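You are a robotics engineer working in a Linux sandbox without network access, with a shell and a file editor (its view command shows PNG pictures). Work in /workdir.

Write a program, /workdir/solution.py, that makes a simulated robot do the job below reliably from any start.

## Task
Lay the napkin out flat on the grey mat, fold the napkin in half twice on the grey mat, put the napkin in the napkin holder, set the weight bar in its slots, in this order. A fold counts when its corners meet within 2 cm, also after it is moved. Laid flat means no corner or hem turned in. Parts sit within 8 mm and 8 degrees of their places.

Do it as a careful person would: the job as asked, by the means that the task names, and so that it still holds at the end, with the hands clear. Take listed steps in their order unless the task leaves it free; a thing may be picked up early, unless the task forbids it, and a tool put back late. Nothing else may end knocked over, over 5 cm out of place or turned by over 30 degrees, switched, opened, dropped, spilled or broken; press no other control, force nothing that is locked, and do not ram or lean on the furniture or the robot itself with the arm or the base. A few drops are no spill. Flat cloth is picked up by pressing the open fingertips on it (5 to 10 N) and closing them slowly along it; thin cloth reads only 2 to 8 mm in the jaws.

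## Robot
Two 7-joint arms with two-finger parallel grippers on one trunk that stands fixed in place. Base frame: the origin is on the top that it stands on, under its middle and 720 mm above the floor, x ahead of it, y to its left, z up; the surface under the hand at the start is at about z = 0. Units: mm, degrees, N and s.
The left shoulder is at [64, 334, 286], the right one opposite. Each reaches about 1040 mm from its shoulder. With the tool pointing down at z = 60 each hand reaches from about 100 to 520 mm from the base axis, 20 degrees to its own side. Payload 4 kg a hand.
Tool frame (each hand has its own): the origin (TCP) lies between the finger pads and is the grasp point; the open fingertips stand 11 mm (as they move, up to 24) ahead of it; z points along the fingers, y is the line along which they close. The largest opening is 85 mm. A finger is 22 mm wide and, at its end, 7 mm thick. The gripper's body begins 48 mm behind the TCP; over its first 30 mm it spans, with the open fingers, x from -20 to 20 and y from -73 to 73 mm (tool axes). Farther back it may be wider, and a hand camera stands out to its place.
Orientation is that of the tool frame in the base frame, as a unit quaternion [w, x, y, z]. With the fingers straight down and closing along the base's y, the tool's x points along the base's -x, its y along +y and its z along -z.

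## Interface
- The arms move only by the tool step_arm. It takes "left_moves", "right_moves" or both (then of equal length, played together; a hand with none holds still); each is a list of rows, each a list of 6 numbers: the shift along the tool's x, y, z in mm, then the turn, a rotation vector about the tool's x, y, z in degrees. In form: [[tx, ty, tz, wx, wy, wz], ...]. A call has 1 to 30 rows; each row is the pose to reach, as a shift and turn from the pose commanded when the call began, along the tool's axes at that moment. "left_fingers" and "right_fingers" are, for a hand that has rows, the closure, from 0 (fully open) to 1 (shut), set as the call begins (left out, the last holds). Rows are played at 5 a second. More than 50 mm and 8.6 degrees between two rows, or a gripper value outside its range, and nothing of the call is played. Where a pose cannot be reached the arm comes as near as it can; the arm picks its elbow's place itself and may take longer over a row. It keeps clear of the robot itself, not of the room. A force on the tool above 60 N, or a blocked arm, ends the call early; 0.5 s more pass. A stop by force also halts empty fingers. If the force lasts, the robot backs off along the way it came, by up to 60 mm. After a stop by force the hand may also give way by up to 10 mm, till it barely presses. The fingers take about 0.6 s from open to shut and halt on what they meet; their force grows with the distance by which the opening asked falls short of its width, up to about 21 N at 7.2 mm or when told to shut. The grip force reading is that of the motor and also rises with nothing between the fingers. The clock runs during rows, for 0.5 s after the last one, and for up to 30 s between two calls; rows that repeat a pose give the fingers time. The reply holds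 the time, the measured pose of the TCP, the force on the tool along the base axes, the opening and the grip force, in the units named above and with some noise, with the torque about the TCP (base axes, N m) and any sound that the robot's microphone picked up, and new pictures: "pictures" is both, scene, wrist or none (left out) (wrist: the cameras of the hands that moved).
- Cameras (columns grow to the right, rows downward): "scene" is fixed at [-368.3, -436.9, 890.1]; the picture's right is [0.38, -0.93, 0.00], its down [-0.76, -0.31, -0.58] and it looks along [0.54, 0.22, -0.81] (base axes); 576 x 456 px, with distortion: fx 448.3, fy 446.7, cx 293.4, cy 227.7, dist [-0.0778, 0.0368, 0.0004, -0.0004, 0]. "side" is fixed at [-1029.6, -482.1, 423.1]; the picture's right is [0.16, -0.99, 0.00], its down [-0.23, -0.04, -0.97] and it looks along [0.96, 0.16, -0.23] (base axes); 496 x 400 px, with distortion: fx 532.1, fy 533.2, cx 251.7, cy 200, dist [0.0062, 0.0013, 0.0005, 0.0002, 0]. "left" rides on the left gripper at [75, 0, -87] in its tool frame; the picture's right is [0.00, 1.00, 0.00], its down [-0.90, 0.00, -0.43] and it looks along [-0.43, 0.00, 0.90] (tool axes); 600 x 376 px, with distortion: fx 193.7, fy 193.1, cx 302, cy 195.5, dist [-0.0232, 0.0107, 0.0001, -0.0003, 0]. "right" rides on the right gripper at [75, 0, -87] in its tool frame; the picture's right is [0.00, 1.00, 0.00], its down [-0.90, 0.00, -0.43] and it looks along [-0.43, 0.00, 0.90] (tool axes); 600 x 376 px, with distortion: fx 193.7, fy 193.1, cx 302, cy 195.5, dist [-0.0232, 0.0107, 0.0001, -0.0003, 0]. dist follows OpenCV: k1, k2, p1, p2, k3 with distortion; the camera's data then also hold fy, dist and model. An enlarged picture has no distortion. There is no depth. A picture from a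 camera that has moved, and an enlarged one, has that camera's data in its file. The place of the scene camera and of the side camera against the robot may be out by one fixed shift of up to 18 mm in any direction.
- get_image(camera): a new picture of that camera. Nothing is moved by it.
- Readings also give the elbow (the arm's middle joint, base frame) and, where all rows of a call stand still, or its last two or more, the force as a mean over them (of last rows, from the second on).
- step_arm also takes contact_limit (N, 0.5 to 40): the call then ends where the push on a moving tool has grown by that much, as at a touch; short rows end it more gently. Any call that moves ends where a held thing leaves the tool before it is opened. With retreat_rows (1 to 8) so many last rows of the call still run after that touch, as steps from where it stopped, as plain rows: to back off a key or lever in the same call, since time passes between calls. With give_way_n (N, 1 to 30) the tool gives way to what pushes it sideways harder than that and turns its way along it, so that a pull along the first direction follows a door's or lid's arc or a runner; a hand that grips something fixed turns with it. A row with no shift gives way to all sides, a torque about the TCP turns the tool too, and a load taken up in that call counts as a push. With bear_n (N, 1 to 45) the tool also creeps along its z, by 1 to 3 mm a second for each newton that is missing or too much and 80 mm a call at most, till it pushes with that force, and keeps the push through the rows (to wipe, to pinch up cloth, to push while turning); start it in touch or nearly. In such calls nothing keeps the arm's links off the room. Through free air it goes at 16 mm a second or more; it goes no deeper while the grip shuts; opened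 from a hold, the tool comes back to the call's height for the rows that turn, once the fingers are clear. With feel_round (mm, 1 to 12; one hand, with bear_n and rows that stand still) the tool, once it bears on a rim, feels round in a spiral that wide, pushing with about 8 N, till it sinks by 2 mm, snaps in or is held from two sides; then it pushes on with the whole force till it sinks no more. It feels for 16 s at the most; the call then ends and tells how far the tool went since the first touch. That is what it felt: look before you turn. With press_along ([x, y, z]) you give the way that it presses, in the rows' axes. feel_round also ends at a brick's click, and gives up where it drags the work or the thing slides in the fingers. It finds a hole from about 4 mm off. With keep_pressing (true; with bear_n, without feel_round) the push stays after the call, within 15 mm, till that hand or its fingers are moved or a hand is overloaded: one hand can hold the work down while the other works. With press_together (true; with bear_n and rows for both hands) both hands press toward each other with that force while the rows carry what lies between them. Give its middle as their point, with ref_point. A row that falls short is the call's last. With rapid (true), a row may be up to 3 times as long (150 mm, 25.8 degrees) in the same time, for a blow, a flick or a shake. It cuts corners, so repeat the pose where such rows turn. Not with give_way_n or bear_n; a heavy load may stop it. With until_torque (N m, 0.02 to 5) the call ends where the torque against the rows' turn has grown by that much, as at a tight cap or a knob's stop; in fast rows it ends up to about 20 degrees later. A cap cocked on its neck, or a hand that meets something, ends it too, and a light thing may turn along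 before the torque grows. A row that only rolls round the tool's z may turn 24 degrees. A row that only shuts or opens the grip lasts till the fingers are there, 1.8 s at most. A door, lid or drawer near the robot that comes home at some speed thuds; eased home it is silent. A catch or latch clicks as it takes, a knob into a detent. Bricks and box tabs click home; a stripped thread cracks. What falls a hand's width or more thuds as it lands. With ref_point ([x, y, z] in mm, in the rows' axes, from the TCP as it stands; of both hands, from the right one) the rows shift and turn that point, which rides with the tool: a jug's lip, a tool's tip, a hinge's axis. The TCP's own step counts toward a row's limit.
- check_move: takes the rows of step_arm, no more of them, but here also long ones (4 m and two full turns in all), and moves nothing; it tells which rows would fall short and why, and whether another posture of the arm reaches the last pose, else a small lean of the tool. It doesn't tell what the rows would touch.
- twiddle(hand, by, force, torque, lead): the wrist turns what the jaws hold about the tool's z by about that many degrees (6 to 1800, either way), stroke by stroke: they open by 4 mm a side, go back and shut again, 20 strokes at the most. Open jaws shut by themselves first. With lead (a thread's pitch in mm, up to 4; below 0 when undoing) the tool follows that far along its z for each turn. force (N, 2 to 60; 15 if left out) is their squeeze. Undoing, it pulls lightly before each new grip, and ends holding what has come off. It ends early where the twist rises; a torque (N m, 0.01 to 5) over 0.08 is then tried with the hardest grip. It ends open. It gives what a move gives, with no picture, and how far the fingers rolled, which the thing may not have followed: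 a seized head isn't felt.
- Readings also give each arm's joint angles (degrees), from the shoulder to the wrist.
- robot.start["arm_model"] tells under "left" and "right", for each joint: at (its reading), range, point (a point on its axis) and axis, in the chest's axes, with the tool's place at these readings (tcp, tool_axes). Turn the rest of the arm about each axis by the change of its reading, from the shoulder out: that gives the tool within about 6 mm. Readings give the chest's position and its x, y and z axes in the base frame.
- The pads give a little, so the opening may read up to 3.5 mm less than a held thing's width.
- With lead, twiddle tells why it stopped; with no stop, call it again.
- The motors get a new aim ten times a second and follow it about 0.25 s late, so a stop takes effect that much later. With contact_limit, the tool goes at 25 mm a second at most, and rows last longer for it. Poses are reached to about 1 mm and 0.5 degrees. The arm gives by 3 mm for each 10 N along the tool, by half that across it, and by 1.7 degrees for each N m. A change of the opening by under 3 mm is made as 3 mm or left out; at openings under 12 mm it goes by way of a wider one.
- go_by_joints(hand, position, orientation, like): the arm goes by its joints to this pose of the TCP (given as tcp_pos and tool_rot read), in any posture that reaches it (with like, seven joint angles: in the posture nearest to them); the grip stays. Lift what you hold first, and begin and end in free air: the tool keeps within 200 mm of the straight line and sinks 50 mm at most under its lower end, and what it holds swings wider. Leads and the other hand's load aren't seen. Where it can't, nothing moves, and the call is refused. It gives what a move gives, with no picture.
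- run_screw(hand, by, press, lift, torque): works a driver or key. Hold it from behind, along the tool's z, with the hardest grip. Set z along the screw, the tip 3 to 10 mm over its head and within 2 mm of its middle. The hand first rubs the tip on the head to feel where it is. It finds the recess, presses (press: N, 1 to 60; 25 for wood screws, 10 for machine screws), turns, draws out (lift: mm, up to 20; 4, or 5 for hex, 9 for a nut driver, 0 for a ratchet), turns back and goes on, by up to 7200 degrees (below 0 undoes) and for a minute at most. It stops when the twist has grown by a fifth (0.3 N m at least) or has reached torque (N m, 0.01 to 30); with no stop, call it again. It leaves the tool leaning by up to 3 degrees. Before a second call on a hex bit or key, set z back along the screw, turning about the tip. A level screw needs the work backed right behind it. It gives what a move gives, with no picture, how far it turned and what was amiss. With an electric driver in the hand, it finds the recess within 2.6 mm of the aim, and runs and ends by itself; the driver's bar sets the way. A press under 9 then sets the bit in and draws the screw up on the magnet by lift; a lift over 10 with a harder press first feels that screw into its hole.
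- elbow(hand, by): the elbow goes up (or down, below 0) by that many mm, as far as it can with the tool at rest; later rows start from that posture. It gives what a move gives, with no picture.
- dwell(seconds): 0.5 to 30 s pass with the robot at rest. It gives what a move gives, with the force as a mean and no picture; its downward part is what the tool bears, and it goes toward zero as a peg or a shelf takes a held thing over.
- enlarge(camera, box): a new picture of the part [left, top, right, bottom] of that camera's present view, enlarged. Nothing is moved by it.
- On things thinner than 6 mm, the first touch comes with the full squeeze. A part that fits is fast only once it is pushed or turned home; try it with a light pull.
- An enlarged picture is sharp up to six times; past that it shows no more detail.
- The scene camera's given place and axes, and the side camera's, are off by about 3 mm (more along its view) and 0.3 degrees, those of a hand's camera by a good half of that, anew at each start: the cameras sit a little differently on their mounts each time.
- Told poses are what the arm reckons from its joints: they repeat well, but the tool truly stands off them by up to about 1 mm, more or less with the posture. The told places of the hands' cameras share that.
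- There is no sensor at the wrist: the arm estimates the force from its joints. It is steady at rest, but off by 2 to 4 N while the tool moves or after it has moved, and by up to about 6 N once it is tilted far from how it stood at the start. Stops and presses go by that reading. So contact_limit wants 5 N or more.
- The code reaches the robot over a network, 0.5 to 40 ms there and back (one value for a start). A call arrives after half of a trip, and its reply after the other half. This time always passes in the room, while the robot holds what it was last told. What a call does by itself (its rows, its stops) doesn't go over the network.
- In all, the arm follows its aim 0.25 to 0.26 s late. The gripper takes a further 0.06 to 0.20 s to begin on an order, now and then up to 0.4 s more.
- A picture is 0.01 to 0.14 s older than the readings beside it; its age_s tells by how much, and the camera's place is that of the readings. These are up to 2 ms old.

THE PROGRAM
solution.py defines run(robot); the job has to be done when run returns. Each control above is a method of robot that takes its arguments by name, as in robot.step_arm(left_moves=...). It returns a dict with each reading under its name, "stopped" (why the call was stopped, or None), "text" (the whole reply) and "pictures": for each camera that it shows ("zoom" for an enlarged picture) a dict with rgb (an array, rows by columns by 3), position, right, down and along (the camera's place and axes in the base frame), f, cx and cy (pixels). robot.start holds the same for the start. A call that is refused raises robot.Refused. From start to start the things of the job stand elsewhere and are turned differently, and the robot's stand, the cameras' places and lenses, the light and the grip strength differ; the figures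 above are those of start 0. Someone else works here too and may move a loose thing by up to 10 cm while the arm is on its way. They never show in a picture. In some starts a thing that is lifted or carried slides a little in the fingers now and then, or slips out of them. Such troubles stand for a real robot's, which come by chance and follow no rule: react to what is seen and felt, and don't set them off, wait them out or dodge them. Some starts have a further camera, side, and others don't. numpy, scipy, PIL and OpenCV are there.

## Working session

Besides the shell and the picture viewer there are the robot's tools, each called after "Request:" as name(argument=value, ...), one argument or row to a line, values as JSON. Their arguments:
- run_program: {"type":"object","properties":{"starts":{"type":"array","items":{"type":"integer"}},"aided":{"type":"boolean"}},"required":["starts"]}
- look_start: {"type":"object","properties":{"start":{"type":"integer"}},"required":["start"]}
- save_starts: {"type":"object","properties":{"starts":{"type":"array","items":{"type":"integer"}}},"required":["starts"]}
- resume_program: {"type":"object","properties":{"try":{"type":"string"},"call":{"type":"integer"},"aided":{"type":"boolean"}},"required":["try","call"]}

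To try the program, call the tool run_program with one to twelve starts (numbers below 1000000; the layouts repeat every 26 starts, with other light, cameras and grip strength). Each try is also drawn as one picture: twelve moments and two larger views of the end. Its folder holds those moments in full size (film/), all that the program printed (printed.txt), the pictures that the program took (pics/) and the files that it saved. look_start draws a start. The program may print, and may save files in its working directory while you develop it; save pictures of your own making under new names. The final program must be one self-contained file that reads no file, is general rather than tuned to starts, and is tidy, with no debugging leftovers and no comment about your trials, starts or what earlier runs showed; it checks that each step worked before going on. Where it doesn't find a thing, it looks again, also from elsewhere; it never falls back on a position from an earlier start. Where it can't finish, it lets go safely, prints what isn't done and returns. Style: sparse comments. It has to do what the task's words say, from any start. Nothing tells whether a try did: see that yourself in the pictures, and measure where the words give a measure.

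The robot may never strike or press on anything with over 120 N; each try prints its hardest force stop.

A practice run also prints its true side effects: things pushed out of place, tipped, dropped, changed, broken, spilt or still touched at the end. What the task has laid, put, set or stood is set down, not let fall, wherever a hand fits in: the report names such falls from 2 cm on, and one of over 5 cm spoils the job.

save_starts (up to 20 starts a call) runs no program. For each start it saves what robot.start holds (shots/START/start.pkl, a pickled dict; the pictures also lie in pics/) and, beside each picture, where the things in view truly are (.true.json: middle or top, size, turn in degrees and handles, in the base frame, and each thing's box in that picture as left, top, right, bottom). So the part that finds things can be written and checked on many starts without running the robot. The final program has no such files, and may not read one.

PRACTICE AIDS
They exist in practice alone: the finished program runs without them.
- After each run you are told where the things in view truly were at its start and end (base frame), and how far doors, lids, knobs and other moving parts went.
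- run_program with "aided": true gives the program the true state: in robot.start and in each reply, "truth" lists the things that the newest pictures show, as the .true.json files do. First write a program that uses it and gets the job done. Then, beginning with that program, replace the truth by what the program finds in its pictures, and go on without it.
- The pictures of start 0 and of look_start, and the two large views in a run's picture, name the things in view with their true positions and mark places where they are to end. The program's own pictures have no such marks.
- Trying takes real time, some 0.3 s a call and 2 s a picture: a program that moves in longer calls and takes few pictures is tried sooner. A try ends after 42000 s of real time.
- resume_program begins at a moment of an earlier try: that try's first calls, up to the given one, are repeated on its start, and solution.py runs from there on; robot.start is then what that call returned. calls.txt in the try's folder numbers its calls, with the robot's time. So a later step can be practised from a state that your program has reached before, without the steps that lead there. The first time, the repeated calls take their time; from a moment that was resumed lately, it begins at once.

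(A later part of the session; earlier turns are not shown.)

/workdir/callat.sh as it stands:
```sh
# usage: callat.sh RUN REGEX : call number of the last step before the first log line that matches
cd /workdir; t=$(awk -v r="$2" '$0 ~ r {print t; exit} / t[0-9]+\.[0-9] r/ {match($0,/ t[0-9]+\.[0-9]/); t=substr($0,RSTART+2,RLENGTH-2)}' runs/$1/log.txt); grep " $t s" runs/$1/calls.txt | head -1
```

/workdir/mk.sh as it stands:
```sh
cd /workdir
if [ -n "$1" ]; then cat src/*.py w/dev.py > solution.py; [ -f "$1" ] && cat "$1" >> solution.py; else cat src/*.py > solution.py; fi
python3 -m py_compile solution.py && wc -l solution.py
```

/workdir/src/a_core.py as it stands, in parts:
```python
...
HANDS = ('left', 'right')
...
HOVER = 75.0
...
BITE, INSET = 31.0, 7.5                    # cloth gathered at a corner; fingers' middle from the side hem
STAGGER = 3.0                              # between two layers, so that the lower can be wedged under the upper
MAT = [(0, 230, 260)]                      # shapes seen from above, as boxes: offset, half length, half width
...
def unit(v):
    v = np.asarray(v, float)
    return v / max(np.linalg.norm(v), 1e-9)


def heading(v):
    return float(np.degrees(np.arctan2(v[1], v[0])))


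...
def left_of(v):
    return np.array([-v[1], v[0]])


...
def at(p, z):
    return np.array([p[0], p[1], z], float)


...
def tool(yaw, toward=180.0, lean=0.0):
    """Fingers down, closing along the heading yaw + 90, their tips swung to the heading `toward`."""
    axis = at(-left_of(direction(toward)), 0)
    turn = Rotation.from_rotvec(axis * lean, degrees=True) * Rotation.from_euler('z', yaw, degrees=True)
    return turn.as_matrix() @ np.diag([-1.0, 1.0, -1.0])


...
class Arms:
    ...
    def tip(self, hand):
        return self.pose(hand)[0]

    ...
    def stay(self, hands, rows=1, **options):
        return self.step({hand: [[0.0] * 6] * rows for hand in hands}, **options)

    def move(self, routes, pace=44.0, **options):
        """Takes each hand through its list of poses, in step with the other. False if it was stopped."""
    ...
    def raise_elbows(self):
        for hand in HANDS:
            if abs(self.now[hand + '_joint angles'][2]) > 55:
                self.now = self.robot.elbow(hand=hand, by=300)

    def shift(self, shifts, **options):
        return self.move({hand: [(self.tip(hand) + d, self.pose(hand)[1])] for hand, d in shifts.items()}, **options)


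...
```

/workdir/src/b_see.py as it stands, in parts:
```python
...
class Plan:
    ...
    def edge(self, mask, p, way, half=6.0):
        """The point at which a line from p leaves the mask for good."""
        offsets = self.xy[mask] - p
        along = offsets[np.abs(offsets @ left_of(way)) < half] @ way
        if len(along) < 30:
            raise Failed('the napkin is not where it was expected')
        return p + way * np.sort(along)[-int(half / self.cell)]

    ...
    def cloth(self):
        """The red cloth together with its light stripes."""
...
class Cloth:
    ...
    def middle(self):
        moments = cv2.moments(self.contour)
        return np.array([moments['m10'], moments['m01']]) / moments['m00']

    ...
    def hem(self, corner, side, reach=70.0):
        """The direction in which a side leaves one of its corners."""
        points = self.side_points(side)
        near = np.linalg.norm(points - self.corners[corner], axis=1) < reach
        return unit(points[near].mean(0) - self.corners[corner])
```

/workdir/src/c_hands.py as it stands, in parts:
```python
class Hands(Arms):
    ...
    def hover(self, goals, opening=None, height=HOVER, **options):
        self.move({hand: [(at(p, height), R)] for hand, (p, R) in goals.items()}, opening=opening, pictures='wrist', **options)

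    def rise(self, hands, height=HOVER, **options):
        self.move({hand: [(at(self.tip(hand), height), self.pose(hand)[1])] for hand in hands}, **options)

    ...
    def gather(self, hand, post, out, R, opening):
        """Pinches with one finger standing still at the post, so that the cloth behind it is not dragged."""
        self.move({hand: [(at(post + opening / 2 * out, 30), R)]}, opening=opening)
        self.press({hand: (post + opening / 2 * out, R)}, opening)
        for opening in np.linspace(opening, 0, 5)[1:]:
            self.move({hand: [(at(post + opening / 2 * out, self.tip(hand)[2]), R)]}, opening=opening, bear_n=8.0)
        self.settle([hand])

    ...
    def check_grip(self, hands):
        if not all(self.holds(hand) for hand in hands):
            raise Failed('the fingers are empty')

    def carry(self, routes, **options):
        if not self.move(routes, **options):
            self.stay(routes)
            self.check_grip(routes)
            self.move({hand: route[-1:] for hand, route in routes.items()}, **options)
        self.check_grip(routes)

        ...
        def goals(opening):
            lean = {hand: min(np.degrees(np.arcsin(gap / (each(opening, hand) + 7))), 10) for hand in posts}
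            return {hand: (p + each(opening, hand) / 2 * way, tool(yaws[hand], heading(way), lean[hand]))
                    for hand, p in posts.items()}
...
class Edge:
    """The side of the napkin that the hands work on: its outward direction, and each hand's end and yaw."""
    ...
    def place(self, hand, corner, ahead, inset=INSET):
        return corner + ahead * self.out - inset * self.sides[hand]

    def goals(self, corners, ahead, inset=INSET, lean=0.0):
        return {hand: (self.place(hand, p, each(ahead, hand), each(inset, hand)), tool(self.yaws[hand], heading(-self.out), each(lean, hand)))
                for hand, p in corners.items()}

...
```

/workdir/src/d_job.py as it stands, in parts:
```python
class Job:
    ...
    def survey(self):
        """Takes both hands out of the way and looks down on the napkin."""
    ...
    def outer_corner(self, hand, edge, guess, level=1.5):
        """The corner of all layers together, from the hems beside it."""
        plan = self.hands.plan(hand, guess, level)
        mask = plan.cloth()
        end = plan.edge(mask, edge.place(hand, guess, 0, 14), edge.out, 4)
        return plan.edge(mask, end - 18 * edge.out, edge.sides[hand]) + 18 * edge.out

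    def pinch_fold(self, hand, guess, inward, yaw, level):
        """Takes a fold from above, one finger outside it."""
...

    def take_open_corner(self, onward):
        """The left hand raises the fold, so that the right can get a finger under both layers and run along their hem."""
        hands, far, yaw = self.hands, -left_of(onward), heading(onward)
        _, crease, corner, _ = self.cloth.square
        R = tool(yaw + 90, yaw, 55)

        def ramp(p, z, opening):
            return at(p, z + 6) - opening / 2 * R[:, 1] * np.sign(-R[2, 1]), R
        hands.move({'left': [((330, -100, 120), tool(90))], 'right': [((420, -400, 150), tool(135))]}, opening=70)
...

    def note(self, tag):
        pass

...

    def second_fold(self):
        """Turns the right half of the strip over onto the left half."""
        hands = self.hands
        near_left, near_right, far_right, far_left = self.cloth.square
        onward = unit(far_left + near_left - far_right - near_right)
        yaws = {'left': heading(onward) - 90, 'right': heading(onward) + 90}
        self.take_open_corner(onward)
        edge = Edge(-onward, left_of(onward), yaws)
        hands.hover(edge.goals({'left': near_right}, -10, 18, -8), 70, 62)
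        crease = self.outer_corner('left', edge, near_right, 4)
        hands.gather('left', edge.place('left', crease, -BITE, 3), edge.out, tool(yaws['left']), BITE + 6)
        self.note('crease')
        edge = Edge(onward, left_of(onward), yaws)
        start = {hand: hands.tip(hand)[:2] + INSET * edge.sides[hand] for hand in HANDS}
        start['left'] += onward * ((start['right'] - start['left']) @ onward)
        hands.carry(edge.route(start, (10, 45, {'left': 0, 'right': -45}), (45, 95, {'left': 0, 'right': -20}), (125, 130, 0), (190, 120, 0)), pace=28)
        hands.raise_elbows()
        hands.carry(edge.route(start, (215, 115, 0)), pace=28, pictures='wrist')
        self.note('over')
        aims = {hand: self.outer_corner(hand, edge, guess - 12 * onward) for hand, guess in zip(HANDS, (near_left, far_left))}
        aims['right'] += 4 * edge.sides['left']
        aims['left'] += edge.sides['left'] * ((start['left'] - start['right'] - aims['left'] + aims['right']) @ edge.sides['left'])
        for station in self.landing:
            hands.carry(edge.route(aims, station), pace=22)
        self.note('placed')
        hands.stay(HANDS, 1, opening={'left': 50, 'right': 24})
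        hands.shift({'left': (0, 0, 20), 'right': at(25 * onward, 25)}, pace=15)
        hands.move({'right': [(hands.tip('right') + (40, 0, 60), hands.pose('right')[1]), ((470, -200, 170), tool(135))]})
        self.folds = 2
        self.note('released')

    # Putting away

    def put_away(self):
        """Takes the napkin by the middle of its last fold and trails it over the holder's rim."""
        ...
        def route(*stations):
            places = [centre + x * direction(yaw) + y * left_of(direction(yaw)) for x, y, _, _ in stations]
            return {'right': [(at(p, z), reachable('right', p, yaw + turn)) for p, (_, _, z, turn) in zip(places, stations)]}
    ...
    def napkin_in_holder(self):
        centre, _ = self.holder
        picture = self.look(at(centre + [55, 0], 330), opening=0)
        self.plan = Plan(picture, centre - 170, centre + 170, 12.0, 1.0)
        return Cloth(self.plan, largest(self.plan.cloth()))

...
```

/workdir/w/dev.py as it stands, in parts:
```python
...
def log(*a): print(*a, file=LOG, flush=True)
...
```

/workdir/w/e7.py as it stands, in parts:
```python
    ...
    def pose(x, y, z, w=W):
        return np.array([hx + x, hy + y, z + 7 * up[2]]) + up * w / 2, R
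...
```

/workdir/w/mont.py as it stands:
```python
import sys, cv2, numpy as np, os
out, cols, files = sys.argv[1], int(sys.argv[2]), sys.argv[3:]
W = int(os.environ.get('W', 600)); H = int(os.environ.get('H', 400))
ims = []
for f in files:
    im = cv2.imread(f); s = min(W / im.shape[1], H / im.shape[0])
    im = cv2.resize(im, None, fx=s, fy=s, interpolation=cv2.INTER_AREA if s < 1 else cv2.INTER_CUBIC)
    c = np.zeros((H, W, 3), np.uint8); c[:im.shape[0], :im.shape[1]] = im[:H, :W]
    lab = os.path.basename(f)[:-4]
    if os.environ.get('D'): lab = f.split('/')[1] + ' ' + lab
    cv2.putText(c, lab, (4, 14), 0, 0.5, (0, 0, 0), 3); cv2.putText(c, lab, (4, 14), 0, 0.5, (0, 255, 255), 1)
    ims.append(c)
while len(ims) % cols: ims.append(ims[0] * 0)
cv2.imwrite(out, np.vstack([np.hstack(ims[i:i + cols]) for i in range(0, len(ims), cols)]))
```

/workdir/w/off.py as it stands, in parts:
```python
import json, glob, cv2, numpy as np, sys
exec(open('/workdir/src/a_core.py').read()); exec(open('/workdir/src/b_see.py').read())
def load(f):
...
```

View /workdir/w/m0.png

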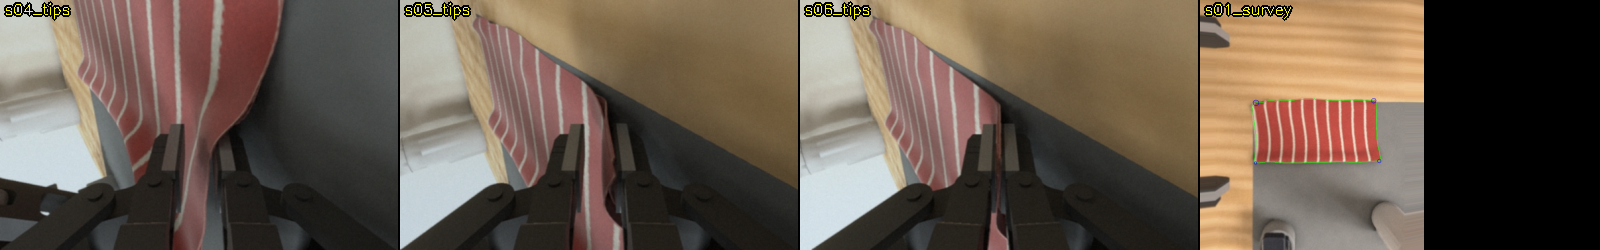

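```bash
cd /workdir && grep "SEEN" runs/138_start4/log.txt; sh callat.sh 138_start4 "S held"; python3 - <<'E'
s=open('src/d_job.py').read()
old=s[s.index("    def second_fold("):s.index("        edge = Edge(onward, left_of(onward), yaws)")]
new='''    def take_crease_corner(self, edge, guess):
        hands = self.hands
        hands.hover(edge.goals({'left': guess}, -10, 18, -8), 70, 62)
        crease = self.outer_corner('left', edge, guess, 4)
        hands.gather('left', edge.place('left', crease, -self.bite, self.inset), edge.out, tool(edge.yaws['left']), self.open)
        self.note('crease')

    def second_fold(self):
        """Turns the right half of the strip over onto the left half."""
        hands = self.hands
        near_left, near_right, far_right, far_left = self.cloth.square
        onward = unit(far_left + near_left - far_right - near_right)
        yaws = {'left': heading(onward) - 90, 'right': heading(onward) + 90}
        self.take_open_corner(onward)
        self.take_crease_corner(Edge(-onward, left_of(onward), yaws), near_right)
'''
s=s.replace(old,new)
open('src/d_job.py','w').write(s)
E
grep -B1 -A8 "S held" runs/138_start4/log.txt | cut -c1-170
```

```text
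   SEEN area 0.499 corners [[224, 72], [230, -305], [413, -288], [407, 70]] len [377.0, 184.0, 359.0, 183.0] square [[224, 75], [232, -311], [412, -297], [406, 82]]
94 159.3 s step_arm
note:1           t159.3 r347 l[229,-261,75] F[0,0,0] w40.0 r[389,-266,9] F[0,1,0] w2.0 | [[401,70,5],[401,-291,26],[398,-296,31],[407,71,2]] 0.51 31.0
  S held     c1-tip [12,-25,17] c2-c1 [-3,-5,5] c1-c0 [0,-361,21] c3-c0 [6,1,-3] c1-left [172,-30,-49] w 40.0 2.0
hover:12         t162.3 r362 l[249,-301,63] F[0,1,0] w70.0 r[389,-266,9] F[0,1,0] w2.0 | [[401,70,5],[401,-291,26],[398,-296,31],[407,71,2]] 0.51 31.0
   EDGE [ 246. -311.] -89 [ 245.6 -305.5]
   EDGE [ 245. -287.] -179 [ 217.6 -288. ]
gather:2         t163.3 r367 l[221,-293,30] F[0,0,-1] w36.8 r[389,-266,9] F[0,1,0] w2.0 | [[401,70,5],[401,-291,26],[398,-296,31],[407,71,2]] 0.51 31.0
press:2          t164.2 r372 l[221,-294,2] F[0,0,0] w36.8 r[389,-266,9] F[0,1,0] w2.0 | [[401,70,5],[401,-291,26],[398,-296,31],[407,71,2]] 0.51 31.0
press:2          t165.2 r376 l[221,-294,0] F[-1,1,7] w37.6 r[389,-266,9] F[0,1,0] w2.0 | [[401,70,5],[401,-291,26],[398,-296,31],[407,71,2]] 0.51 31.0
gather:1         t166.4 r383 l[221,-291,1] F[-1,-1,8] w27.6 r[389,-266,9] F[0,1,0] w2.0 | [[401,70,4],[401,-291,26],[398,-296,31],[407,70,2]] 0.51 31.0
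gather:1         t167.1 r388 l[221,-285,1] F[-1,-2,8] w18.4 r[389,-266,9] F[0,1,0] w2.0 | [[399,68,4],[401,-291,26],[398,-296,31],[404,68,2]] 0.5 31.0
```

```bash
cd /workdir && cat > w/e9.py <<'E'
def LR(*v): return tuple({'left': a, 'right': b} for a, b in v)
class Sq: square = np.array([[224, 75], [232, -311], [412, -297], [406, 82]], float)
def run(robot):
    job = Job(robot); job.folds = 1; job.cloth = Sq; job.hands.shut['right'] = True
    job.mat = np.array([182., -180.])
    job.take_open_corner = lambda o: None
    job.bite, job.inset, job.open = 31, 28, 37
    job.landing = [LR((-100, -100), (90, 80), (0, 10)), LR((-76, -75), (60, 45), (0, 20)), LR((-55, -50), (42, 25), (0, 30)), LR((-36, -28), (30, 12), (0, 30))]
    try: job.second_fold()
    except Failed as e: log('  S FAILED', e); return
    job.survey()
E
sh mk.sh w/e9.py; cat > sh2.sh <<'E'
R=$(ls -d runs/* | tail -1); grep "  S \|STOP\|TEXT\|second_fold\|settle\|TRUE" $R/log.txt | sed 's/ t[0-9.]* r[0-9]* / /; s/ F\[[-0-9,]*\]//g' | cut -c1-190;  W=400 H=300 python3 w/mont.py w/m0.png 4 $(ls $R/s*_tips.png | tail -3) $(ls $R/s*survey.png | tail -1)
E
```

```text
1075 solution.py
```

Request:
resume_program(
  try="138_start4",
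  call=94,
  aided=true,
)

```text
start 4: the program ran to its end; ended at 186 s after 22 calls; force stops 0; side effects: nh napkin is still touched; picture: runs/139_start4/film.png
truly, at the start (base frame, mm): napkin middle [215.0, -120.0, 10.0], its own corners [[74.0, 35.0, 1.0], [73.0, -244.0, 1.0], [212.0, -250.0, 13.0], [299.0, 17.0, 2.0]], 57% lying open; grey mat top [182.0, -180.0, 0.0], turned -90.0 degrees; napkin holder top [100.0, -580.0, 4.0], turned -90.0 degrees; weight bar middle [283.0, -641.0, 17.0], turned 79.0 degrees; napkin holder middle [100.0, -580.0, 21.0], turned -90.0 degrees
truly, at the end (base frame, mm): napkin middle [319.0, -13.0, 4.0], its own corners [[397.0, 81.0, 4.0], [393.0, 72.0, 25.0], [382.0, 77.0, 26.0], [403.0, 82.0, 2.0]], 27% lying open; grey mat top [182.0, -180.0, 0.0], turned -90.0 degrees; napkin holder top [100.0, -580.0, 4.0], turned -90.0 degrees; weight bar middle [283.0, -641.0, 17.0], turned 79.0 degrees; plate rack leaflet middle [404.0, 120.0, -172.0], turned -90.0 degrees
```

```bash
cd /workdir && sh sh2.sh
```

```text
  S crease   c1-tip [12,-25,16] c2-c1 [-3,-5,5] c1-c0 [2,-359,22] c3-c0 [6,0,-2] c1-left [156,-16,24] w 2.0 2.0
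second_fold:13   l[241,-76,116] w2.0 r[384,-76,119] w2.0 | [[399,69,4],[396,-76,150],[391,-75,154],[405,69,2]] 0.3 154.0
second_fold:1    l[240,-53,116] w2.0 r[384,-51,116] w2.0 | [[399,69,4],[396,-51,147],[391,-51,151],[405,69,2]] 0.28 151.0
  S over     c1-tip [11,0,31] c2-c1 [-5,1,4] c1-c0 [-3,-121,143] c3-c0 [6,0,-2] c1-left [156,1,31] w 2.0 2.0
second_fold:3    l[253,-26,90] w2.0 r[397,-22,79] w2.0 | [[399,69,4],[409,-17,110],[403,-16,114],[405,69,2]] 0.27 114.0
second_fold:2    l[253,-1,60] w2.0 r[397,2,46] w2.0 | [[399,69,4],[408,13,76],[403,14,79],[405,69,2]] 0.27 79.0
second_fold:2    l[252,20,42] w2.0 r[396,28,25] w2.0 | [[399,70,4],[408,43,52],[402,46,55],[405,70,2]] 0.26 56.0
second_fold:2    l[251,38,30] w2.0 r[396,48,12] w2.0 | [[397,80,4],[407,64,40],[402,66,43],[403,82,2]] 0.26 44.0
  S placed   c1-tip [11,15,28] c2-c1 [-5,3,2] c1-c0 [10,-17,37] c3-c0 [6,1,-1] c1-left [156,26,10] w 2.0 2.0
second_fold:1    l[251,38,31] w50.4 r[396,49,12] w24.0 | [[397,81,2],[395,67,30],[387,71,34],[404,82,1]] 0.26 43.0
second_fold:3    l[251,38,36] w50.4 r[395,65,28] w24.0 | [[397,81,4],[393,72,25],[382,77,26],[403,82,2]] 0.27 28.0
    TEXT left hand out of reach, approached as far as the arm can: row 2 (row 2: the arm would meet the other arm; short by 7.0 mm and 0.0 degrees)
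  S FAILED an arm could not reach its placels: cannot access 'runs/139_start4/s*survey.png': No such file or directory
```

View /workdir/w/m0.png

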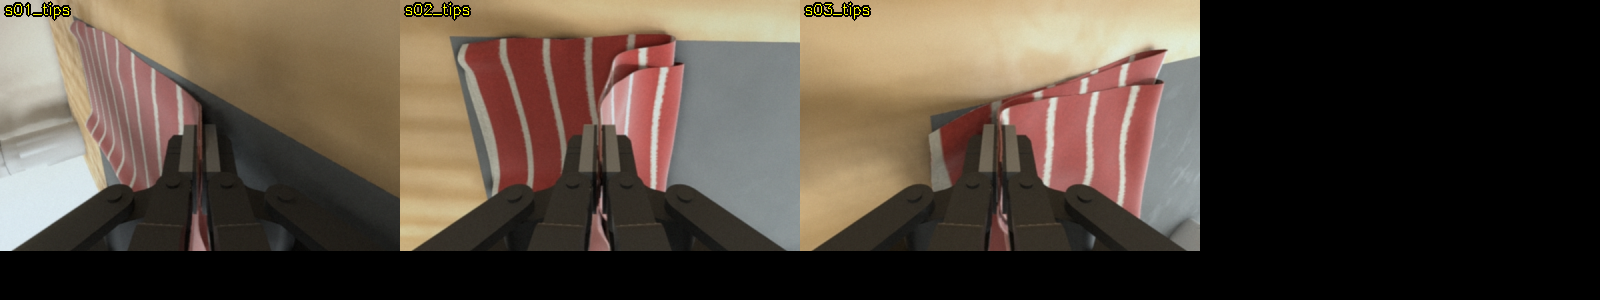

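```bash
cd /workdir && python3 - <<'E'
s=open('src/d_job.py').read()
old=s[s.index("        self.note('placed')"):s.index("        self.folds = 2")]
new='''        self.note('placed')
        hands.stay(['left'], 1, opening=50)
        hands.move({'left': [(hands.tip('left') + at(20 * onward, 30), hands.pose('left')[1]), ((330, 200, 110), tool(0))]})
        self.note('left')
        hands.stay(['right'], 1, opening=24)
        hands.shift({'right': at(35 * onward, 15)}, pace=15)
        hands.move({'right': [(hands.tip('right') + (20, 0, 60), hands.pose('right')[1]), ((470, -200, 170), tool(135))]})
'''
new=new.replace("((330, 200, 110), tool(0))","((290, 130, 110), tool(0, 270, 25))")
s=s.replace(old,new)
open('src/d_job.py','w').write(s)
E
sed -i 's/    job.landing = .*/    job.landing = [(-142, 150, 0), (-82, 119, 10), (-48, 78, 20), (-32, 42, 28), LR((-32, -27), (30, 11), (28, 30))]/' w/e9.py; sh mk.sh w/e9.py
```

```text
1078 solution.py
```

Request:
resume_program(
  try="138_start4",
  call=94,
  aided=true,
)

```text
start 4: the program ran to its end; ended at 184 s after 18 calls; force stops 0; side effects: nh napkin is still touched; picture: runs/140_start4/film.png
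truly, at the start (base frame, mm): napkin middle [215.0, -120.0, 10.0], its own corners [[74.0, 35.0, 1.0], [73.0, -244.0, 1.0], [212.0, -250.0, 13.0], [299.0, 17.0, 2.0]], 57% lying open; grey mat top [182.0, -180.0, 0.0], turned -90.0 degrees; napkin holder top [100.0, -580.0, 4.0], turned -90.0 degrees; weight bar middle [283.0, -641.0, 17.0], turned 79.0 degrees; napkin holder middle [100.0, -580.0, 21.0], turned -90.0 degrees
truly, at the end (base frame, mm): napkin middle [320.0, -8.0, 15.0], its own corners [[400.0, 71.0, 4.0], [407.0, 50.0, 91.0], [403.0, 52.0, 95.0], [406.0, 72.0, 2.0]], 24% lying open; grey mat top [182.0, -180.0, 0.0], turned -90.0 degrees; napkin holder top [100.0, -580.0, 4.0], turned -90.0 degrees; weight bar middle [283.0, -641.0, 17.0], turned 79.0 degrees; plate rack leaflet middle [404.0, 120.0, -172.0], turned -90.0 degrees
```

```bash
cd /workdir && sh sh2.sh
```

```text
  S crease   c1-tip [12,-25,16] c2-c1 [-3,-5,5] c1-c0 [1,-360,22] c3-c0 [6,1,-2] c1-left [155,-16,25] w 2.0 2.0
second_fold:13   l[242,-76,116] w2.0 r[385,-76,119] w2.0 | [[400,70,4],[396,-76,150],[392,-75,155],[406,70,2]] 0.3 155.0
second_fold:1    l[242,-54,115] w2.0 r[384,-50,115] w2.0 | [[400,70,4],[396,-50,146],[392,-50,152],[406,70,2]] 0.28 152.0
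  S over     c1-tip [11,-1,32] c2-c1 [-4,1,5] c1-c0 [-4,-121,143] c3-c0 [6,0,-2] c1-left [154,3,32] w 2.0 2.0
second_fold:2    l[255,-66,150] w2.0 r[399,-64,150] w2.0 | [[400,71,4],[410,-65,181],[406,-64,187],[406,72,2]] 0.27 187.0
second_fold:4    l[255,-5,119] w2.0 r[397,-2,118] w2.0 | [[400,71,4],[409,3,149],[405,4,154],[406,72,2]] 0.24 154.0
second_fold:3    l[254,28,78] w2.0 r[398,30,79] w2.0 | [[400,71,4],[409,41,109],[405,43,113],[406,72,2]] 0.24 113.0
second_fold:2    l[254,35,62] w2.0 r[395,38,62] w2.0 | [[400,71,4],[407,50,91],[403,52,95],[406,72,2]] 0.24 95.0 STOP  2 (left hand): the arm was blocked (upper arm on something outside); th
  S FAILED an arm was stopped: stopped in row 2 (left hand): the arm was blocked (upper arm on something outside); the commanded pose is now the measured onels: cannot access 'runs/140_start4/s*survey.png': No such file or directory
```

View /workdir/w/m0.png

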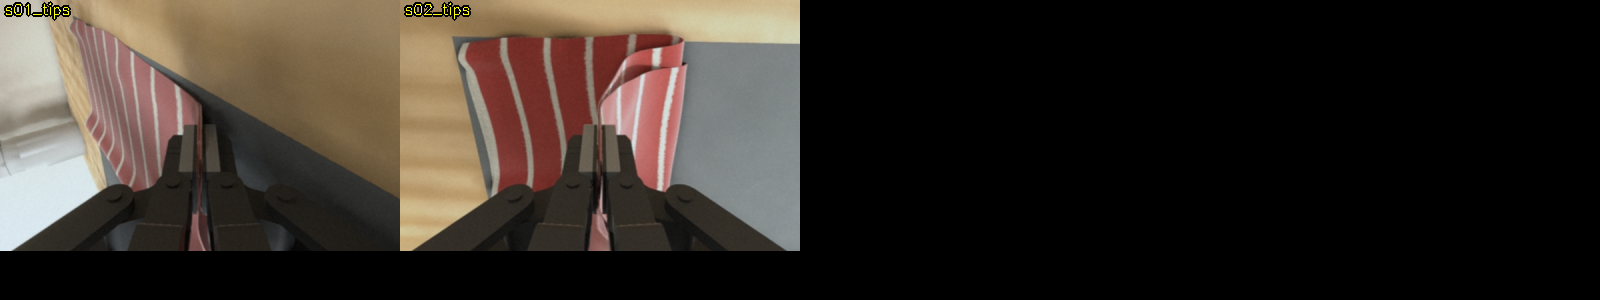

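```bash
cd /workdir && sed -i "s/((290, 130, 110), tool(0, 270, 25))/((275, 115, 90), tool(0))/" src/d_job.py && sed -i 's/    job.landing = .*/    job.landing = [(-142, 150, 0), (-82, 119, 10), LR((-48, -48), (78, 78), (10, 20)), LR((-32, -32), (42, 42), (10, 28)), LR((-32, -27), (30, 11), (10, 30))]/' w/e9.py; sh mk.sh w/e9.py
```

```text
1078 solution.py
```

Request:
resume_program(
  try="138_start4",
  call=94,
  aided=true,
)

```text
start 4: the program ran to its end; ended at 185 s after 23 calls; force stops 0; side effects: nh napkin is still touched; picture: runs/141_start4/film.png
truly, at the start (base frame, mm): napkin middle [215.0, -120.0, 10.0], its own corners [[74.0, 35.0, 1.0], [73.0, -244.0, 1.0], [212.0, -250.0, 13.0], [299.0, 17.0, 2.0]], 57% lying open; grey mat top [182.0, -180.0, 0.0], turned -90.0 degrees; napkin holder top [100.0, -580.0, 4.0], turned -90.0 degrees; weight bar middle [283.0, -641.0, 17.0], turned 79.0 degrees; napkin holder middle [100.0, -580.0, 21.0], turned -90.0 degrees
truly, at the end (base frame, mm): napkin middle [320.0, 0.0, 6.0], its own corners [[398.0, 73.0, 2.0], [404.0, 67.0, 39.0], [402.0, 70.0, 43.0], [405.0, 76.0, 1.0]], 26% lying open; grey mat top [182.0, -180.0, 0.0], turned -90.0 degrees; napkin holder top [100.0, -580.0, 4.0], turned -90.0 degrees; weight bar middle [283.0, -641.0, 17.0], turned 79.0 degrees; plate rack leaflet middle [404.0, 120.0, -172.0], turned -90.0 degrees
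```

```bash
cd /workdir && sh sh2.sh
```

```text
  S crease   c1-tip [12,-25,16] c2-c1 [-3,-5,5] c1-c0 [1,-359,22] c3-c0 [5,1,-2] c1-left [155,-17,24] w 2.8 2.0
second_fold:13   l[241,-76,115] w2.4 r[384,-76,119] w2.0 | [[399,69,4],[394,-76,150],[392,-75,155],[405,69,2]] 0.29 155.0
second_fold:1    l[243,-54,115] w2.4 r[385,-51,115] w2.0 | [[399,69,4],[394,-51,146],[392,-51,152],[405,69,2]] 0.28 152.0
  S over     c1-tip [10,0,30] c2-c1 [-2,0,6] c1-c0 [-4,-120,142] c3-c0 [6,0,-2] c1-left [152,3,31] w 2.4 2.0
second_fold:2    l[254,-67,150] w2.4 r[397,-65,150] w2.0 | [[399,70,4],[407,-65,180],[405,-65,186],[405,71,2]] 0.27 186.0
second_fold:4    l[253,-6,118] w2.4 r[396,-4,118] w2.0 | [[399,70,4],[406,1,148],[404,3,154],[405,71,2]] 0.24 154.0
second_fold:3    l[253,27,78] w2.4 r[395,31,79] w2.0 | [[399,70,4],[404,41,108],[402,44,113],[405,71,2]] 0.24 113.0
second_fold:2    l[252,43,42] w2.4 r[395,45,41] w2.0 | [[398,71,4],[404,60,69],[402,62,73],[404,72,2]] 0.24 73.0
second_fold:2    l[253,42,30] w2.4 r[395,51,12] w2.0 | [[398,73,2],[405,67,39],[403,69,43],[405,75,1]] 0.23 44.0
  S placed   c1-tip [9,16,27] c2-c1 [-2,2,4] c1-c0 [6,-6,37] c3-c0 [7,2,0] c1-left [152,24,9] w 2.4 2.0
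second_fold:1    l[252,43,30] w50.0 r[395,51,12] w2.0 | [[398,73,2],[404,67,39],[402,69,43],[405,75,2]] 0.24 54.0
second_fold:3    l[257,74,67] w50.0 r[395,51,12] w2.0 | [[398,73,2],[404,67,39],[402,70,43],[405,76,1]] 0.26 43.0
    TEXT left hand out of reach, approached as far as the arm can: row 2 (row 2: the arm would meet the other arm; short by 17.0 mm and 3.0 degrees)
  S FAILED an arm could not reach its placels: cannot access 'runs/141_start4/s*survey.png': No such file or directory
```

View /workdir/w/m0.png

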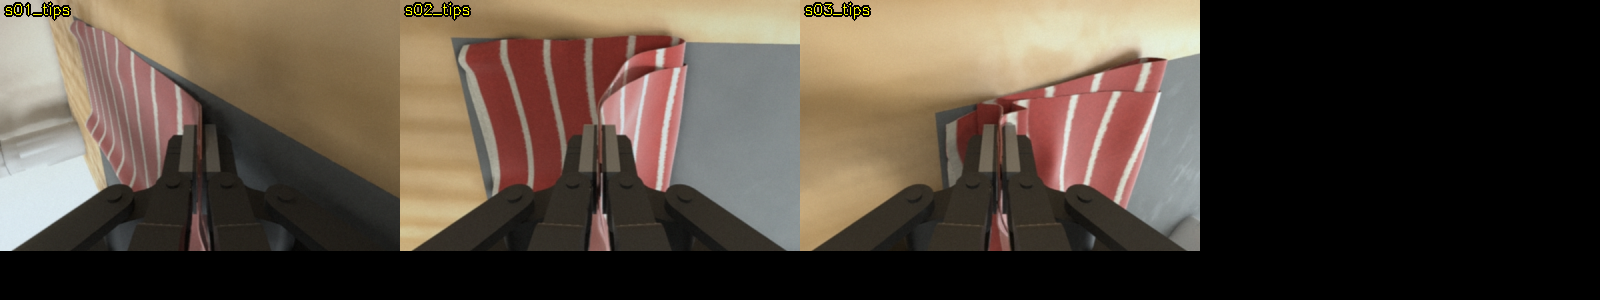

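```bash
cd /workdir && python3 - <<'E'
s=open('src/d_job.py').read()
old=s[s.index("        self.note('placed')"):s.index("        self.folds = 2")]
new='''        self.note('placed')
        hands.stay(HANDS, 1, opening={'left': 50, 'right': 24})
        hands.move({'right': edge.route(aims, (20, 12, 12), (25, 80, 0))['right']}, pace=15)
        hands.move({'right': [((470, -200, 170), tool(135))]})
'''
s=s.replace(old,new)
open('src/d_job.py','w').write(s)
E
sed -i 's/(10, 28))/(10, 25))/; s/(10, 30))/(10, 25))/' w/e9.py; sh mk.sh w/e9.py
```

```text
1075 solution.py
```

Request:
resume_program(
  try="138_start4",
  call=94,
  aided=true,
)

```text
start 4: the program ran to its end; ended at 199 s after 30 calls; force stops 0; side effects: none; picture: runs/142_start4/film.png
truly, at the start (base frame, mm): napkin middle [215.0, -120.0, 10.0], its own corners [[74.0, 35.0, 1.0], [73.0, -244.0, 1.0], [212.0, -250.0, 13.0], [299.0, 17.0, 2.0]], 57% lying open; grey mat top [182.0, -180.0, 0.0], turned -90.0 degrees; napkin holder top [100.0, -580.0, 4.0], turned -90.0 degrees; weight bar middle [283.0, -641.0, 17.0], turned 79.0 degrees; napkin holder middle [100.0, -580.0, 21.0], turned -90.0 degrees
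truly, at the end (base frame, mm): napkin middle [320.0, 2.0, 4.0], its own corners [[397.0, 79.0, 1.0], [407.0, 99.0, 4.0], [398.0, 118.0, 8.0], [405.0, 81.0, 1.0]], 30% lying open; grey mat top [182.0, -180.0, 0.0], turned -90.0 degrees; napkin holder top [100.0, -580.0, 4.0], turned -90.0 degrees; weight bar middle [283.0, -641.0, 17.0], turned 79.0 degrees; napkin holder middle [100.0, -580.0, 21.0], turned -90.0 degrees
```

```bash
cd /workdir && sh sh2.sh | tail -7
```

```text
second_fold:2    l[253,43,30] w2.0 r[395,51,12] w2.0 | [[397,79,1],[407,64,40],[403,67,44],[405,81,2]] 0.24 46.0
  S placed   c1-tip [12,13,29] c2-c1 [-4,2,3] c1-c0 [10,-15,39] c3-c0 [8,2,0] c1-left [154,21,11] w 2.0 2.0
second_fold:1    l[253,43,30] w50.8 r[396,51,12] w24.0 | [[397,79,3],[397,65,50],[382,68,48],[404,81,1]] 0.26 51.0
second_fold:9    l[253,43,30] w50.8 r[394,104,79] w24.0 | [[397,79,1],[405,99,3],[398,118,8],[405,81,1]] 0.28 51.0
second_fold:8    l[253,43,30] w50.8 r[470,-200,170] w24.0 | [[397,79,1],[405,99,3],[398,118,8],[405,81,1]] 0.28 51.0
  S released c1-tip [-65,300,-167] c2-c1 [-7,19,5] c1-c0 [8,20,2] c3-c0 [8,2,0] c1-left [152,56,-27] w 50.8 24.0
   TRUE folds 2 open 0.3 top 27.0 mid [320.0, 2.0, 4.0] d03 8 d12 21 spread 39.6 [[397,79,1],[407,99,4],[398,118,8],[405,81,1]]
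```

View /workdir/w/m0.png

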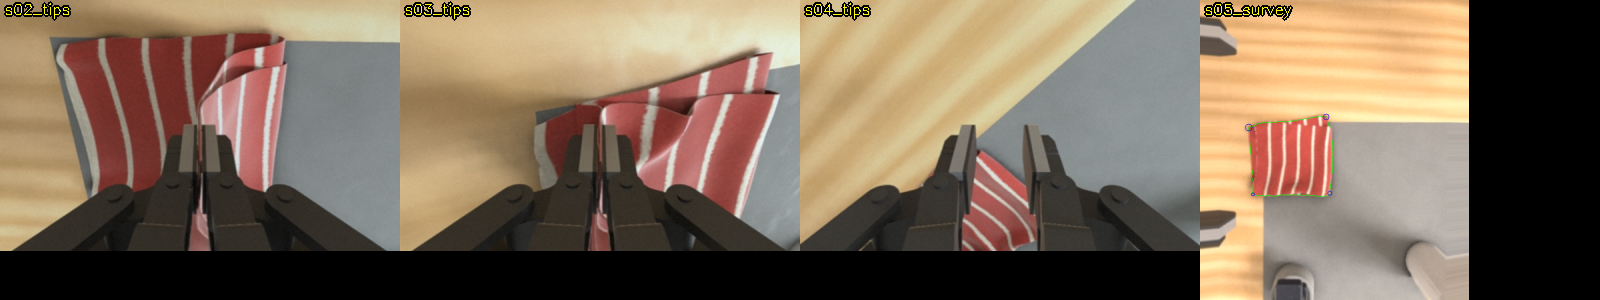

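```bash
cd /workdir && python3 - <<'E'
s=open('src/d_job.py').read()
old=s[s.index("    def take_open_corner("):s.index("    def note(")]
new='''    def take_open_corner(self, edge):
        """The left hand raises the fold, so that the right can get a finger under both layers and run along their hem."""
        hands, onward, far = self.hands, -edge.out, edge.sides['right']
        _, crease, corner, _ = self.cloth.square
        yaw = heading(onward)
        R = tool(yaw + 90, yaw, 55)

        def ramp(p, z, opening):
            return at(p, z + 6) + opening / 2 * R[:, 1] * np.sign(R[2, 1]), R
        hands.move({'left': [((330, -100, 120), tool(90))], 'right': [((420, -400, 150), tool(135))]}, opening=70)
        hands.move({'left': [(at(crease + 70 * onward + 6 * far, HOVER), tool(yaw))],
                    'right': [ramp(crease + 75 * far - 70 * onward, 30, 64)]}, pictures='wrist', opening=64)
        grip = self.pinch_fold('left', crease + 50 * onward, far, yaw, 5.0)
        self.note('pinched')
        start = grip + 30 * far + ((crease - grip) @ onward + DEPTH) * onward
        hands.carry({'left': [(at(grip, 30), tool(yaw)), (at(grip + 3 * far, 50), tool(yaw, yaw + 180, 18))]}, pace=15)
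        hands.move({'right': [ramp(start - 52 * onward, 3, 64)]}, pace=25)
        self.note('raised')
        hands.move({'right': [ramp(start - 7 * onward, 3, 64)]}, pace=15)
        hands.move({'right': [ramp(start + 30 * far, 2, 44)], 'left': [(at(grip, 28), tool(yaw, yaw + 180, 10))]},
                   opening={'left': 0, 'right': 44}, pace=15)
        hands.move({'right': [ramp(start + 36 * far, 3, 24)]}, opening=24)
        hands.move({'right': [ramp(start + 36 * far, 3, 14)]}, opening=14, pictures='wrist')
        end = edge.place('right', self.outer_corner('right', edge, corner, 3.0), -DEPTH, INSET - 3)
        self.note('narrow')
        hands.move({'right': [ramp(end, 2, 14)], 'left': [(at(grip, 14), tool(yaw))]}, pace=12)
        hands.move({'right': [ramp(end, 3, 0)]}, opening=0)
        hands.carry({'left': [(at(grip - 8 * far, 8), tool(yaw))]})
        hands.stay(['left'], 1, opening=40)
        hands.rise(['left'])
        self.note('held')
        hands.check_grip(['right'])

'''
s=s.replace(old,new)
old=s[s.index("    def take_crease_corner("):s.index("        self.folds = 2")]
new='''    def take_crease_corner(self, edge, guess):
        hands = self.hands
        hands.hover(edge.goals({'left': guess}, -10, 18, -8), 70, 62)
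        crease = self.outer_corner('left', edge, guess, 4)
        hands.gather('left', edge.place('left', crease, -BITE, 28), edge.out, tool(edge.yaws['left']), BITE + 6)
        self.note('crease')

    def second_fold(self):
        """Turns the right half of the strip over onto the left half, keeping it taut so that the fold forms in the middle."""
        hands = self.hands
        near_left, near_right, far_right, far_left = self.cloth.square
        onward = unit(far_left + near_left - far_right - near_right)
        yaws = {'left': heading(onward) - 90, 'right': heading(onward) + 90}
        edge = Edge(-onward, left_of(onward), yaws)
        self.take_open_corner(edge)
        self.take_crease_corner(edge, near_right)
        edge = Edge(onward, left_of(onward), yaws)
        start = {hand: hands.tip(hand)[:2] + INSET * edge.sides[hand] for hand in HANDS}
        start['left'] += onward * ((start['right'] - start['left']) @ onward)
        span = (start['left'] - start['right']) @ edge.sides['left']
        hands.carry(edge.route(start, (10, 45, {'left': 0, 'right': -45}), (45, 95, {'left': 0, 'right': -20}), (125, 135, 0), (190, 135, 0)), pace=28)
        hands.raise_elbows()
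        hands.carry(edge.route(start, (215, 125, 0)), pace=28, pictures='wrist')
        self.note('over')
        aims = {hand: self.outer_corner(hand, edge, guess - 12 * onward) for hand, guess in zip(HANDS, (near_left, far_left))}
        aims['left'] += edge.sides['left'] * (span - (aims['left'] - aims['right']) @ edge.sides['left'])
        hands.carry(edge.route(aims, (-90, 115, 10), (-57, 75, {'left': 10, 'right': 20}), (-42, 39, {'left': 10, 'right': 25}),
                               ({'left': -40, 'right': -35}, {'left': 30, 'right': 11}, {'left': 10, 'right': 25})), pace=22)
        self.note('placed')
        hands.stay(HANDS, 1, opening={'left': 50, 'right': 24})
        hands.move({'right': edge.route(aims, (12, 12, 12), (17, 80, 0))['right']}, pace=15)
        hands.move({'right': [((470, -200, 170), tool(135))]})
'''
s=s.replace(old,new)
open('src/d_job.py','w').write(s)
s=open('src/a_core.py').read()
s=s.replace("STAGGER = 3.0                              # between two layers, so that the lower can be wedged under the upper","DEPTH = 31.0                               # of a grip on the faces of the cloth\nSTAGGER = 6.0                              # of the first fold's layers; the second fold takes it up")
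open('src/a_core.py','w').write(s)
E
cat > w/e9.py <<'E'
def run(robot):
    job = Job(robot); job.folds = 1
    job.survey()
    try: job.second_fold()
    except Failed as e: log('  S FAILED', e); return
    job.survey()
    job.put_away()
    job.napkin_in_holder()
E
sh mk.sh w/e9.py
```

```text
1073 solution.py
```

Request:
resume_program(
  try="133_start4",
  call=64,
  aided=true,
)

```text
start 4: the program ran to its end; ended at 222 s after 68 calls; force stops 0; side effects: none; picture: runs/143_start4/film.png
truly, at the start (base frame, mm): napkin middle [215.0, -120.0, 10.0], its own corners [[74.0, 35.0, 1.0], [73.0, -244.0, 1.0], [212.0, -250.0, 13.0], [299.0, 17.0, 2.0]], 57% lying open; grey mat top [182.0, -180.0, 0.0], turned -90.0 degrees; napkin holder top [100.0, -580.0, 4.0], turned -90.0 degrees; weight bar middle [283.0, -641.0, 17.0], turned 79.0 degrees; napkin holder middle [100.0, -580.0, 21.0], turned -90.0 degrees
truly, at the end (base frame, mm): napkin middle [102.0, -581.0, 9.0], its own corners [[186.0, -666.0, 5.0], [90.0, -664.0, 16.0], [214.0, -665.0, 11.0], [189.0, -674.0, 5.0]], 27% lying open; grey mat top [182.0, -180.0, 0.0], turned -90.0 degrees; napkin holder top [100.0, -580.0, 4.0], turned -90.0 degrees; weight bar middle [283.0, -641.0, 17.0], turned 79.0 degrees; napkin holder middle [100.0, -580.0, 21.0], turned -90.0 degrees
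```

```bash
cd /workdir && sh sh2.sh; R=$(ls -d runs/* | tail -1); grep "EDGE\|put_away\|TRAY" $R/log.txt | sed 's/ t[0-9.]* r[0-9]* / /; s/ F\[[-0-9,]*\]//g' | cut -c1-170; W=400 H=400 python3 w/mont.py w/m0.png 4 $(ls $R/s*_tips.png | tail -2 | head -1) $(ls $R/s*survey.png | tail -1) $R/s*tray.png
```

```text
   TRUE folds 1 open 0.52 top 16.0 mid [321.0, -112.0, 2.0] d03 8 d12 8 spread 376.0 [[400,77,5],[410,-297,3],[417,-294,1],[407,79,2]]
  S pinched  c1-tip [95,58,-61] c2-c1 [4,1,-1] c1-c0 [0,-375,-3] c3-c0 [6,1,-3] c1-left [163,-41,1] w 2.0 64.4
  S raised   c1-tip [125,6,-33] c2-c1 [5,1,-1] c1-c0 [-7,-376,-3] c3-c0 [7,0,-3] c1-left [154,-49,-42] w 2.0 64.4
  S narrow   c1-tip [91,-31,-13] c2-c1 [6,1,-1] c1-c0 [-5,-374,-3] c3-c0 [7,0,-3] c1-left [158,-45,-27] w 2.0 14.4
  S held     c1-tip [0,-21,15] c2-c1 [-1,-4,3] c1-c0 [-4,-362,19] c3-c0 [7,1,-3] c1-left [168,-33,-51] w 40.0 2.0
  S crease   c1-tip [0,-21,15] c2-c1 [-1,-4,3] c1-c0 [-4,-361,20] c3-c0 [5,0,-2] c1-left [150,-18,23] w 2.0 2.0
second_fold:13   l[243,-83,131] w2.0 r[392,-83,134] w2.0 | [[400,67,4],[392,-83,160],[391,-82,164],[405,68,2]] 0.29 164.0
second_fold:1    l[243,-60,125] w2.0 r[392,-58,124] w2.0 | [[400,67,4],[392,-58,151],[391,-57,154],[405,68,2]] 0.28 154.0
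  S over     c1-tip [0,0,26] c2-c1 [-1,0,4] c1-c0 [-8,-125,147] c3-c0 [5,1,-2] c1-left [149,2,26] w 2.0 2.0
second_fold:10   l[250,35,30] w2.0 r[400,42,11] w2.0 | [[398,73,1],[400,53,35],[399,54,38],[406,75,1]] 0.25 49.0
  S placed   c1-tip [0,11,24] c2-c1 [-1,2,3] c1-c0 [2,-21,33] c3-c0 [8,1,-1] c1-left [150,17,5] w 2.0 2.0
second_fold:1    l[250,35,30] w50.4 r[400,41,11] w24.0 | [[398,73,2],[379,31,49],[381,87,35],[406,74,1]] 0.26 49.0
second_fold:9    l[250,35,30] w50.4 r[398,93,80] w24.0 | [[398,73,3],[401,-10,13],[398,95,9],[406,74,1]] 0.27 42.0
second_fold:8    l[250,35,30] w50.4 r[470,-201,169] w24.0 | [[398,73,3],[401,-10,13],[398,95,9],[406,74,1]] 0.27 42.0
  S released c1-tip [-69,190,-156] c2-c1 [-3,105,-4] c1-c0 [3,-83,10] c3-c0 [8,1,-2] c1-left [151,-45,-17] w 50.4 24.0
   TRUE folds 2 open 0.27 top 42.0 mid [316.0, -13.0, 5.0] d03 8 d12 105 spread 105.1 [[398,73,3],[401,-10,13],[398,95,9],[406,74,1]]
   TRUE folds 2 open 0.27 top 43.0 mid [102.0, -581.0, 9.0] d03 9 d12 124 spread 124.1 [[186,-666,5],[90,-664,16],[214,-665,11],[189,-674,5]]
   EDGE [ 244. -261.] -179 [ 230.3 -261.3]
   EDGE [ 398. -297.] -89 [ 398.5 -304.5]
   EDGE [ 398. -286.] 1 [ 401.5 -286.4]
   EDGE [ 244. -311.] -89 [ 244.  -306.5]
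   EDGE [ 244. -289.] -179 [ 218.3 -288.9]
   EDGE [239.  64.] 91 [238.5  74.9]
   EDGE [239.  57.] -179 [228.7  56.7]
   EDGE [392.  71.] 91 [391.6  76.2]
   EDGE [392.  58.] 1 [406.7  58.5]
put_away:12      l[379,-9,395] w85.2 r[380,-399,201] w0.0 | [[398,73,3],[401,-10,13],[398,95,9],[406,74,1]] 0.27 42.0
   EDGE [313.  -6.] -86 [ 319.8 -102.9]
put_away:5       l[379,-9,395] w85.2 r[323,-166,87] w2.0 | [[401,-43,2],[401,-130,26],[401,-20,9],[409,-42,1]] 0.2 101.0
put_away:16      l[379,-10,395] w85.2 r[370,-601,92] w2.0 | [[492,-543,2],[450,-616,25],[503,-522,9],[499,-545,1]] 0.2 105.0
put_away:18      l[379,-10,395] w85.2 r[17,-581,28] w2.0 | [[186,-666,5],[90,-664,16],[213,-665,11],[189,-674,5]] 0.27 43.0
put_away:1       l[379,-10,395] w85.2 r[17,-581,28] w44.4 | [[186,-666,5],[90,-664,16],[214,-665,11],[189,-674,5]] 0.27 43.0
   TRAY middle [ 103.5 -584.4] turn 5.3 len [196.0, 195.0, 176.0, 173.0] truth [102.0, -581.0, 9.0]
```

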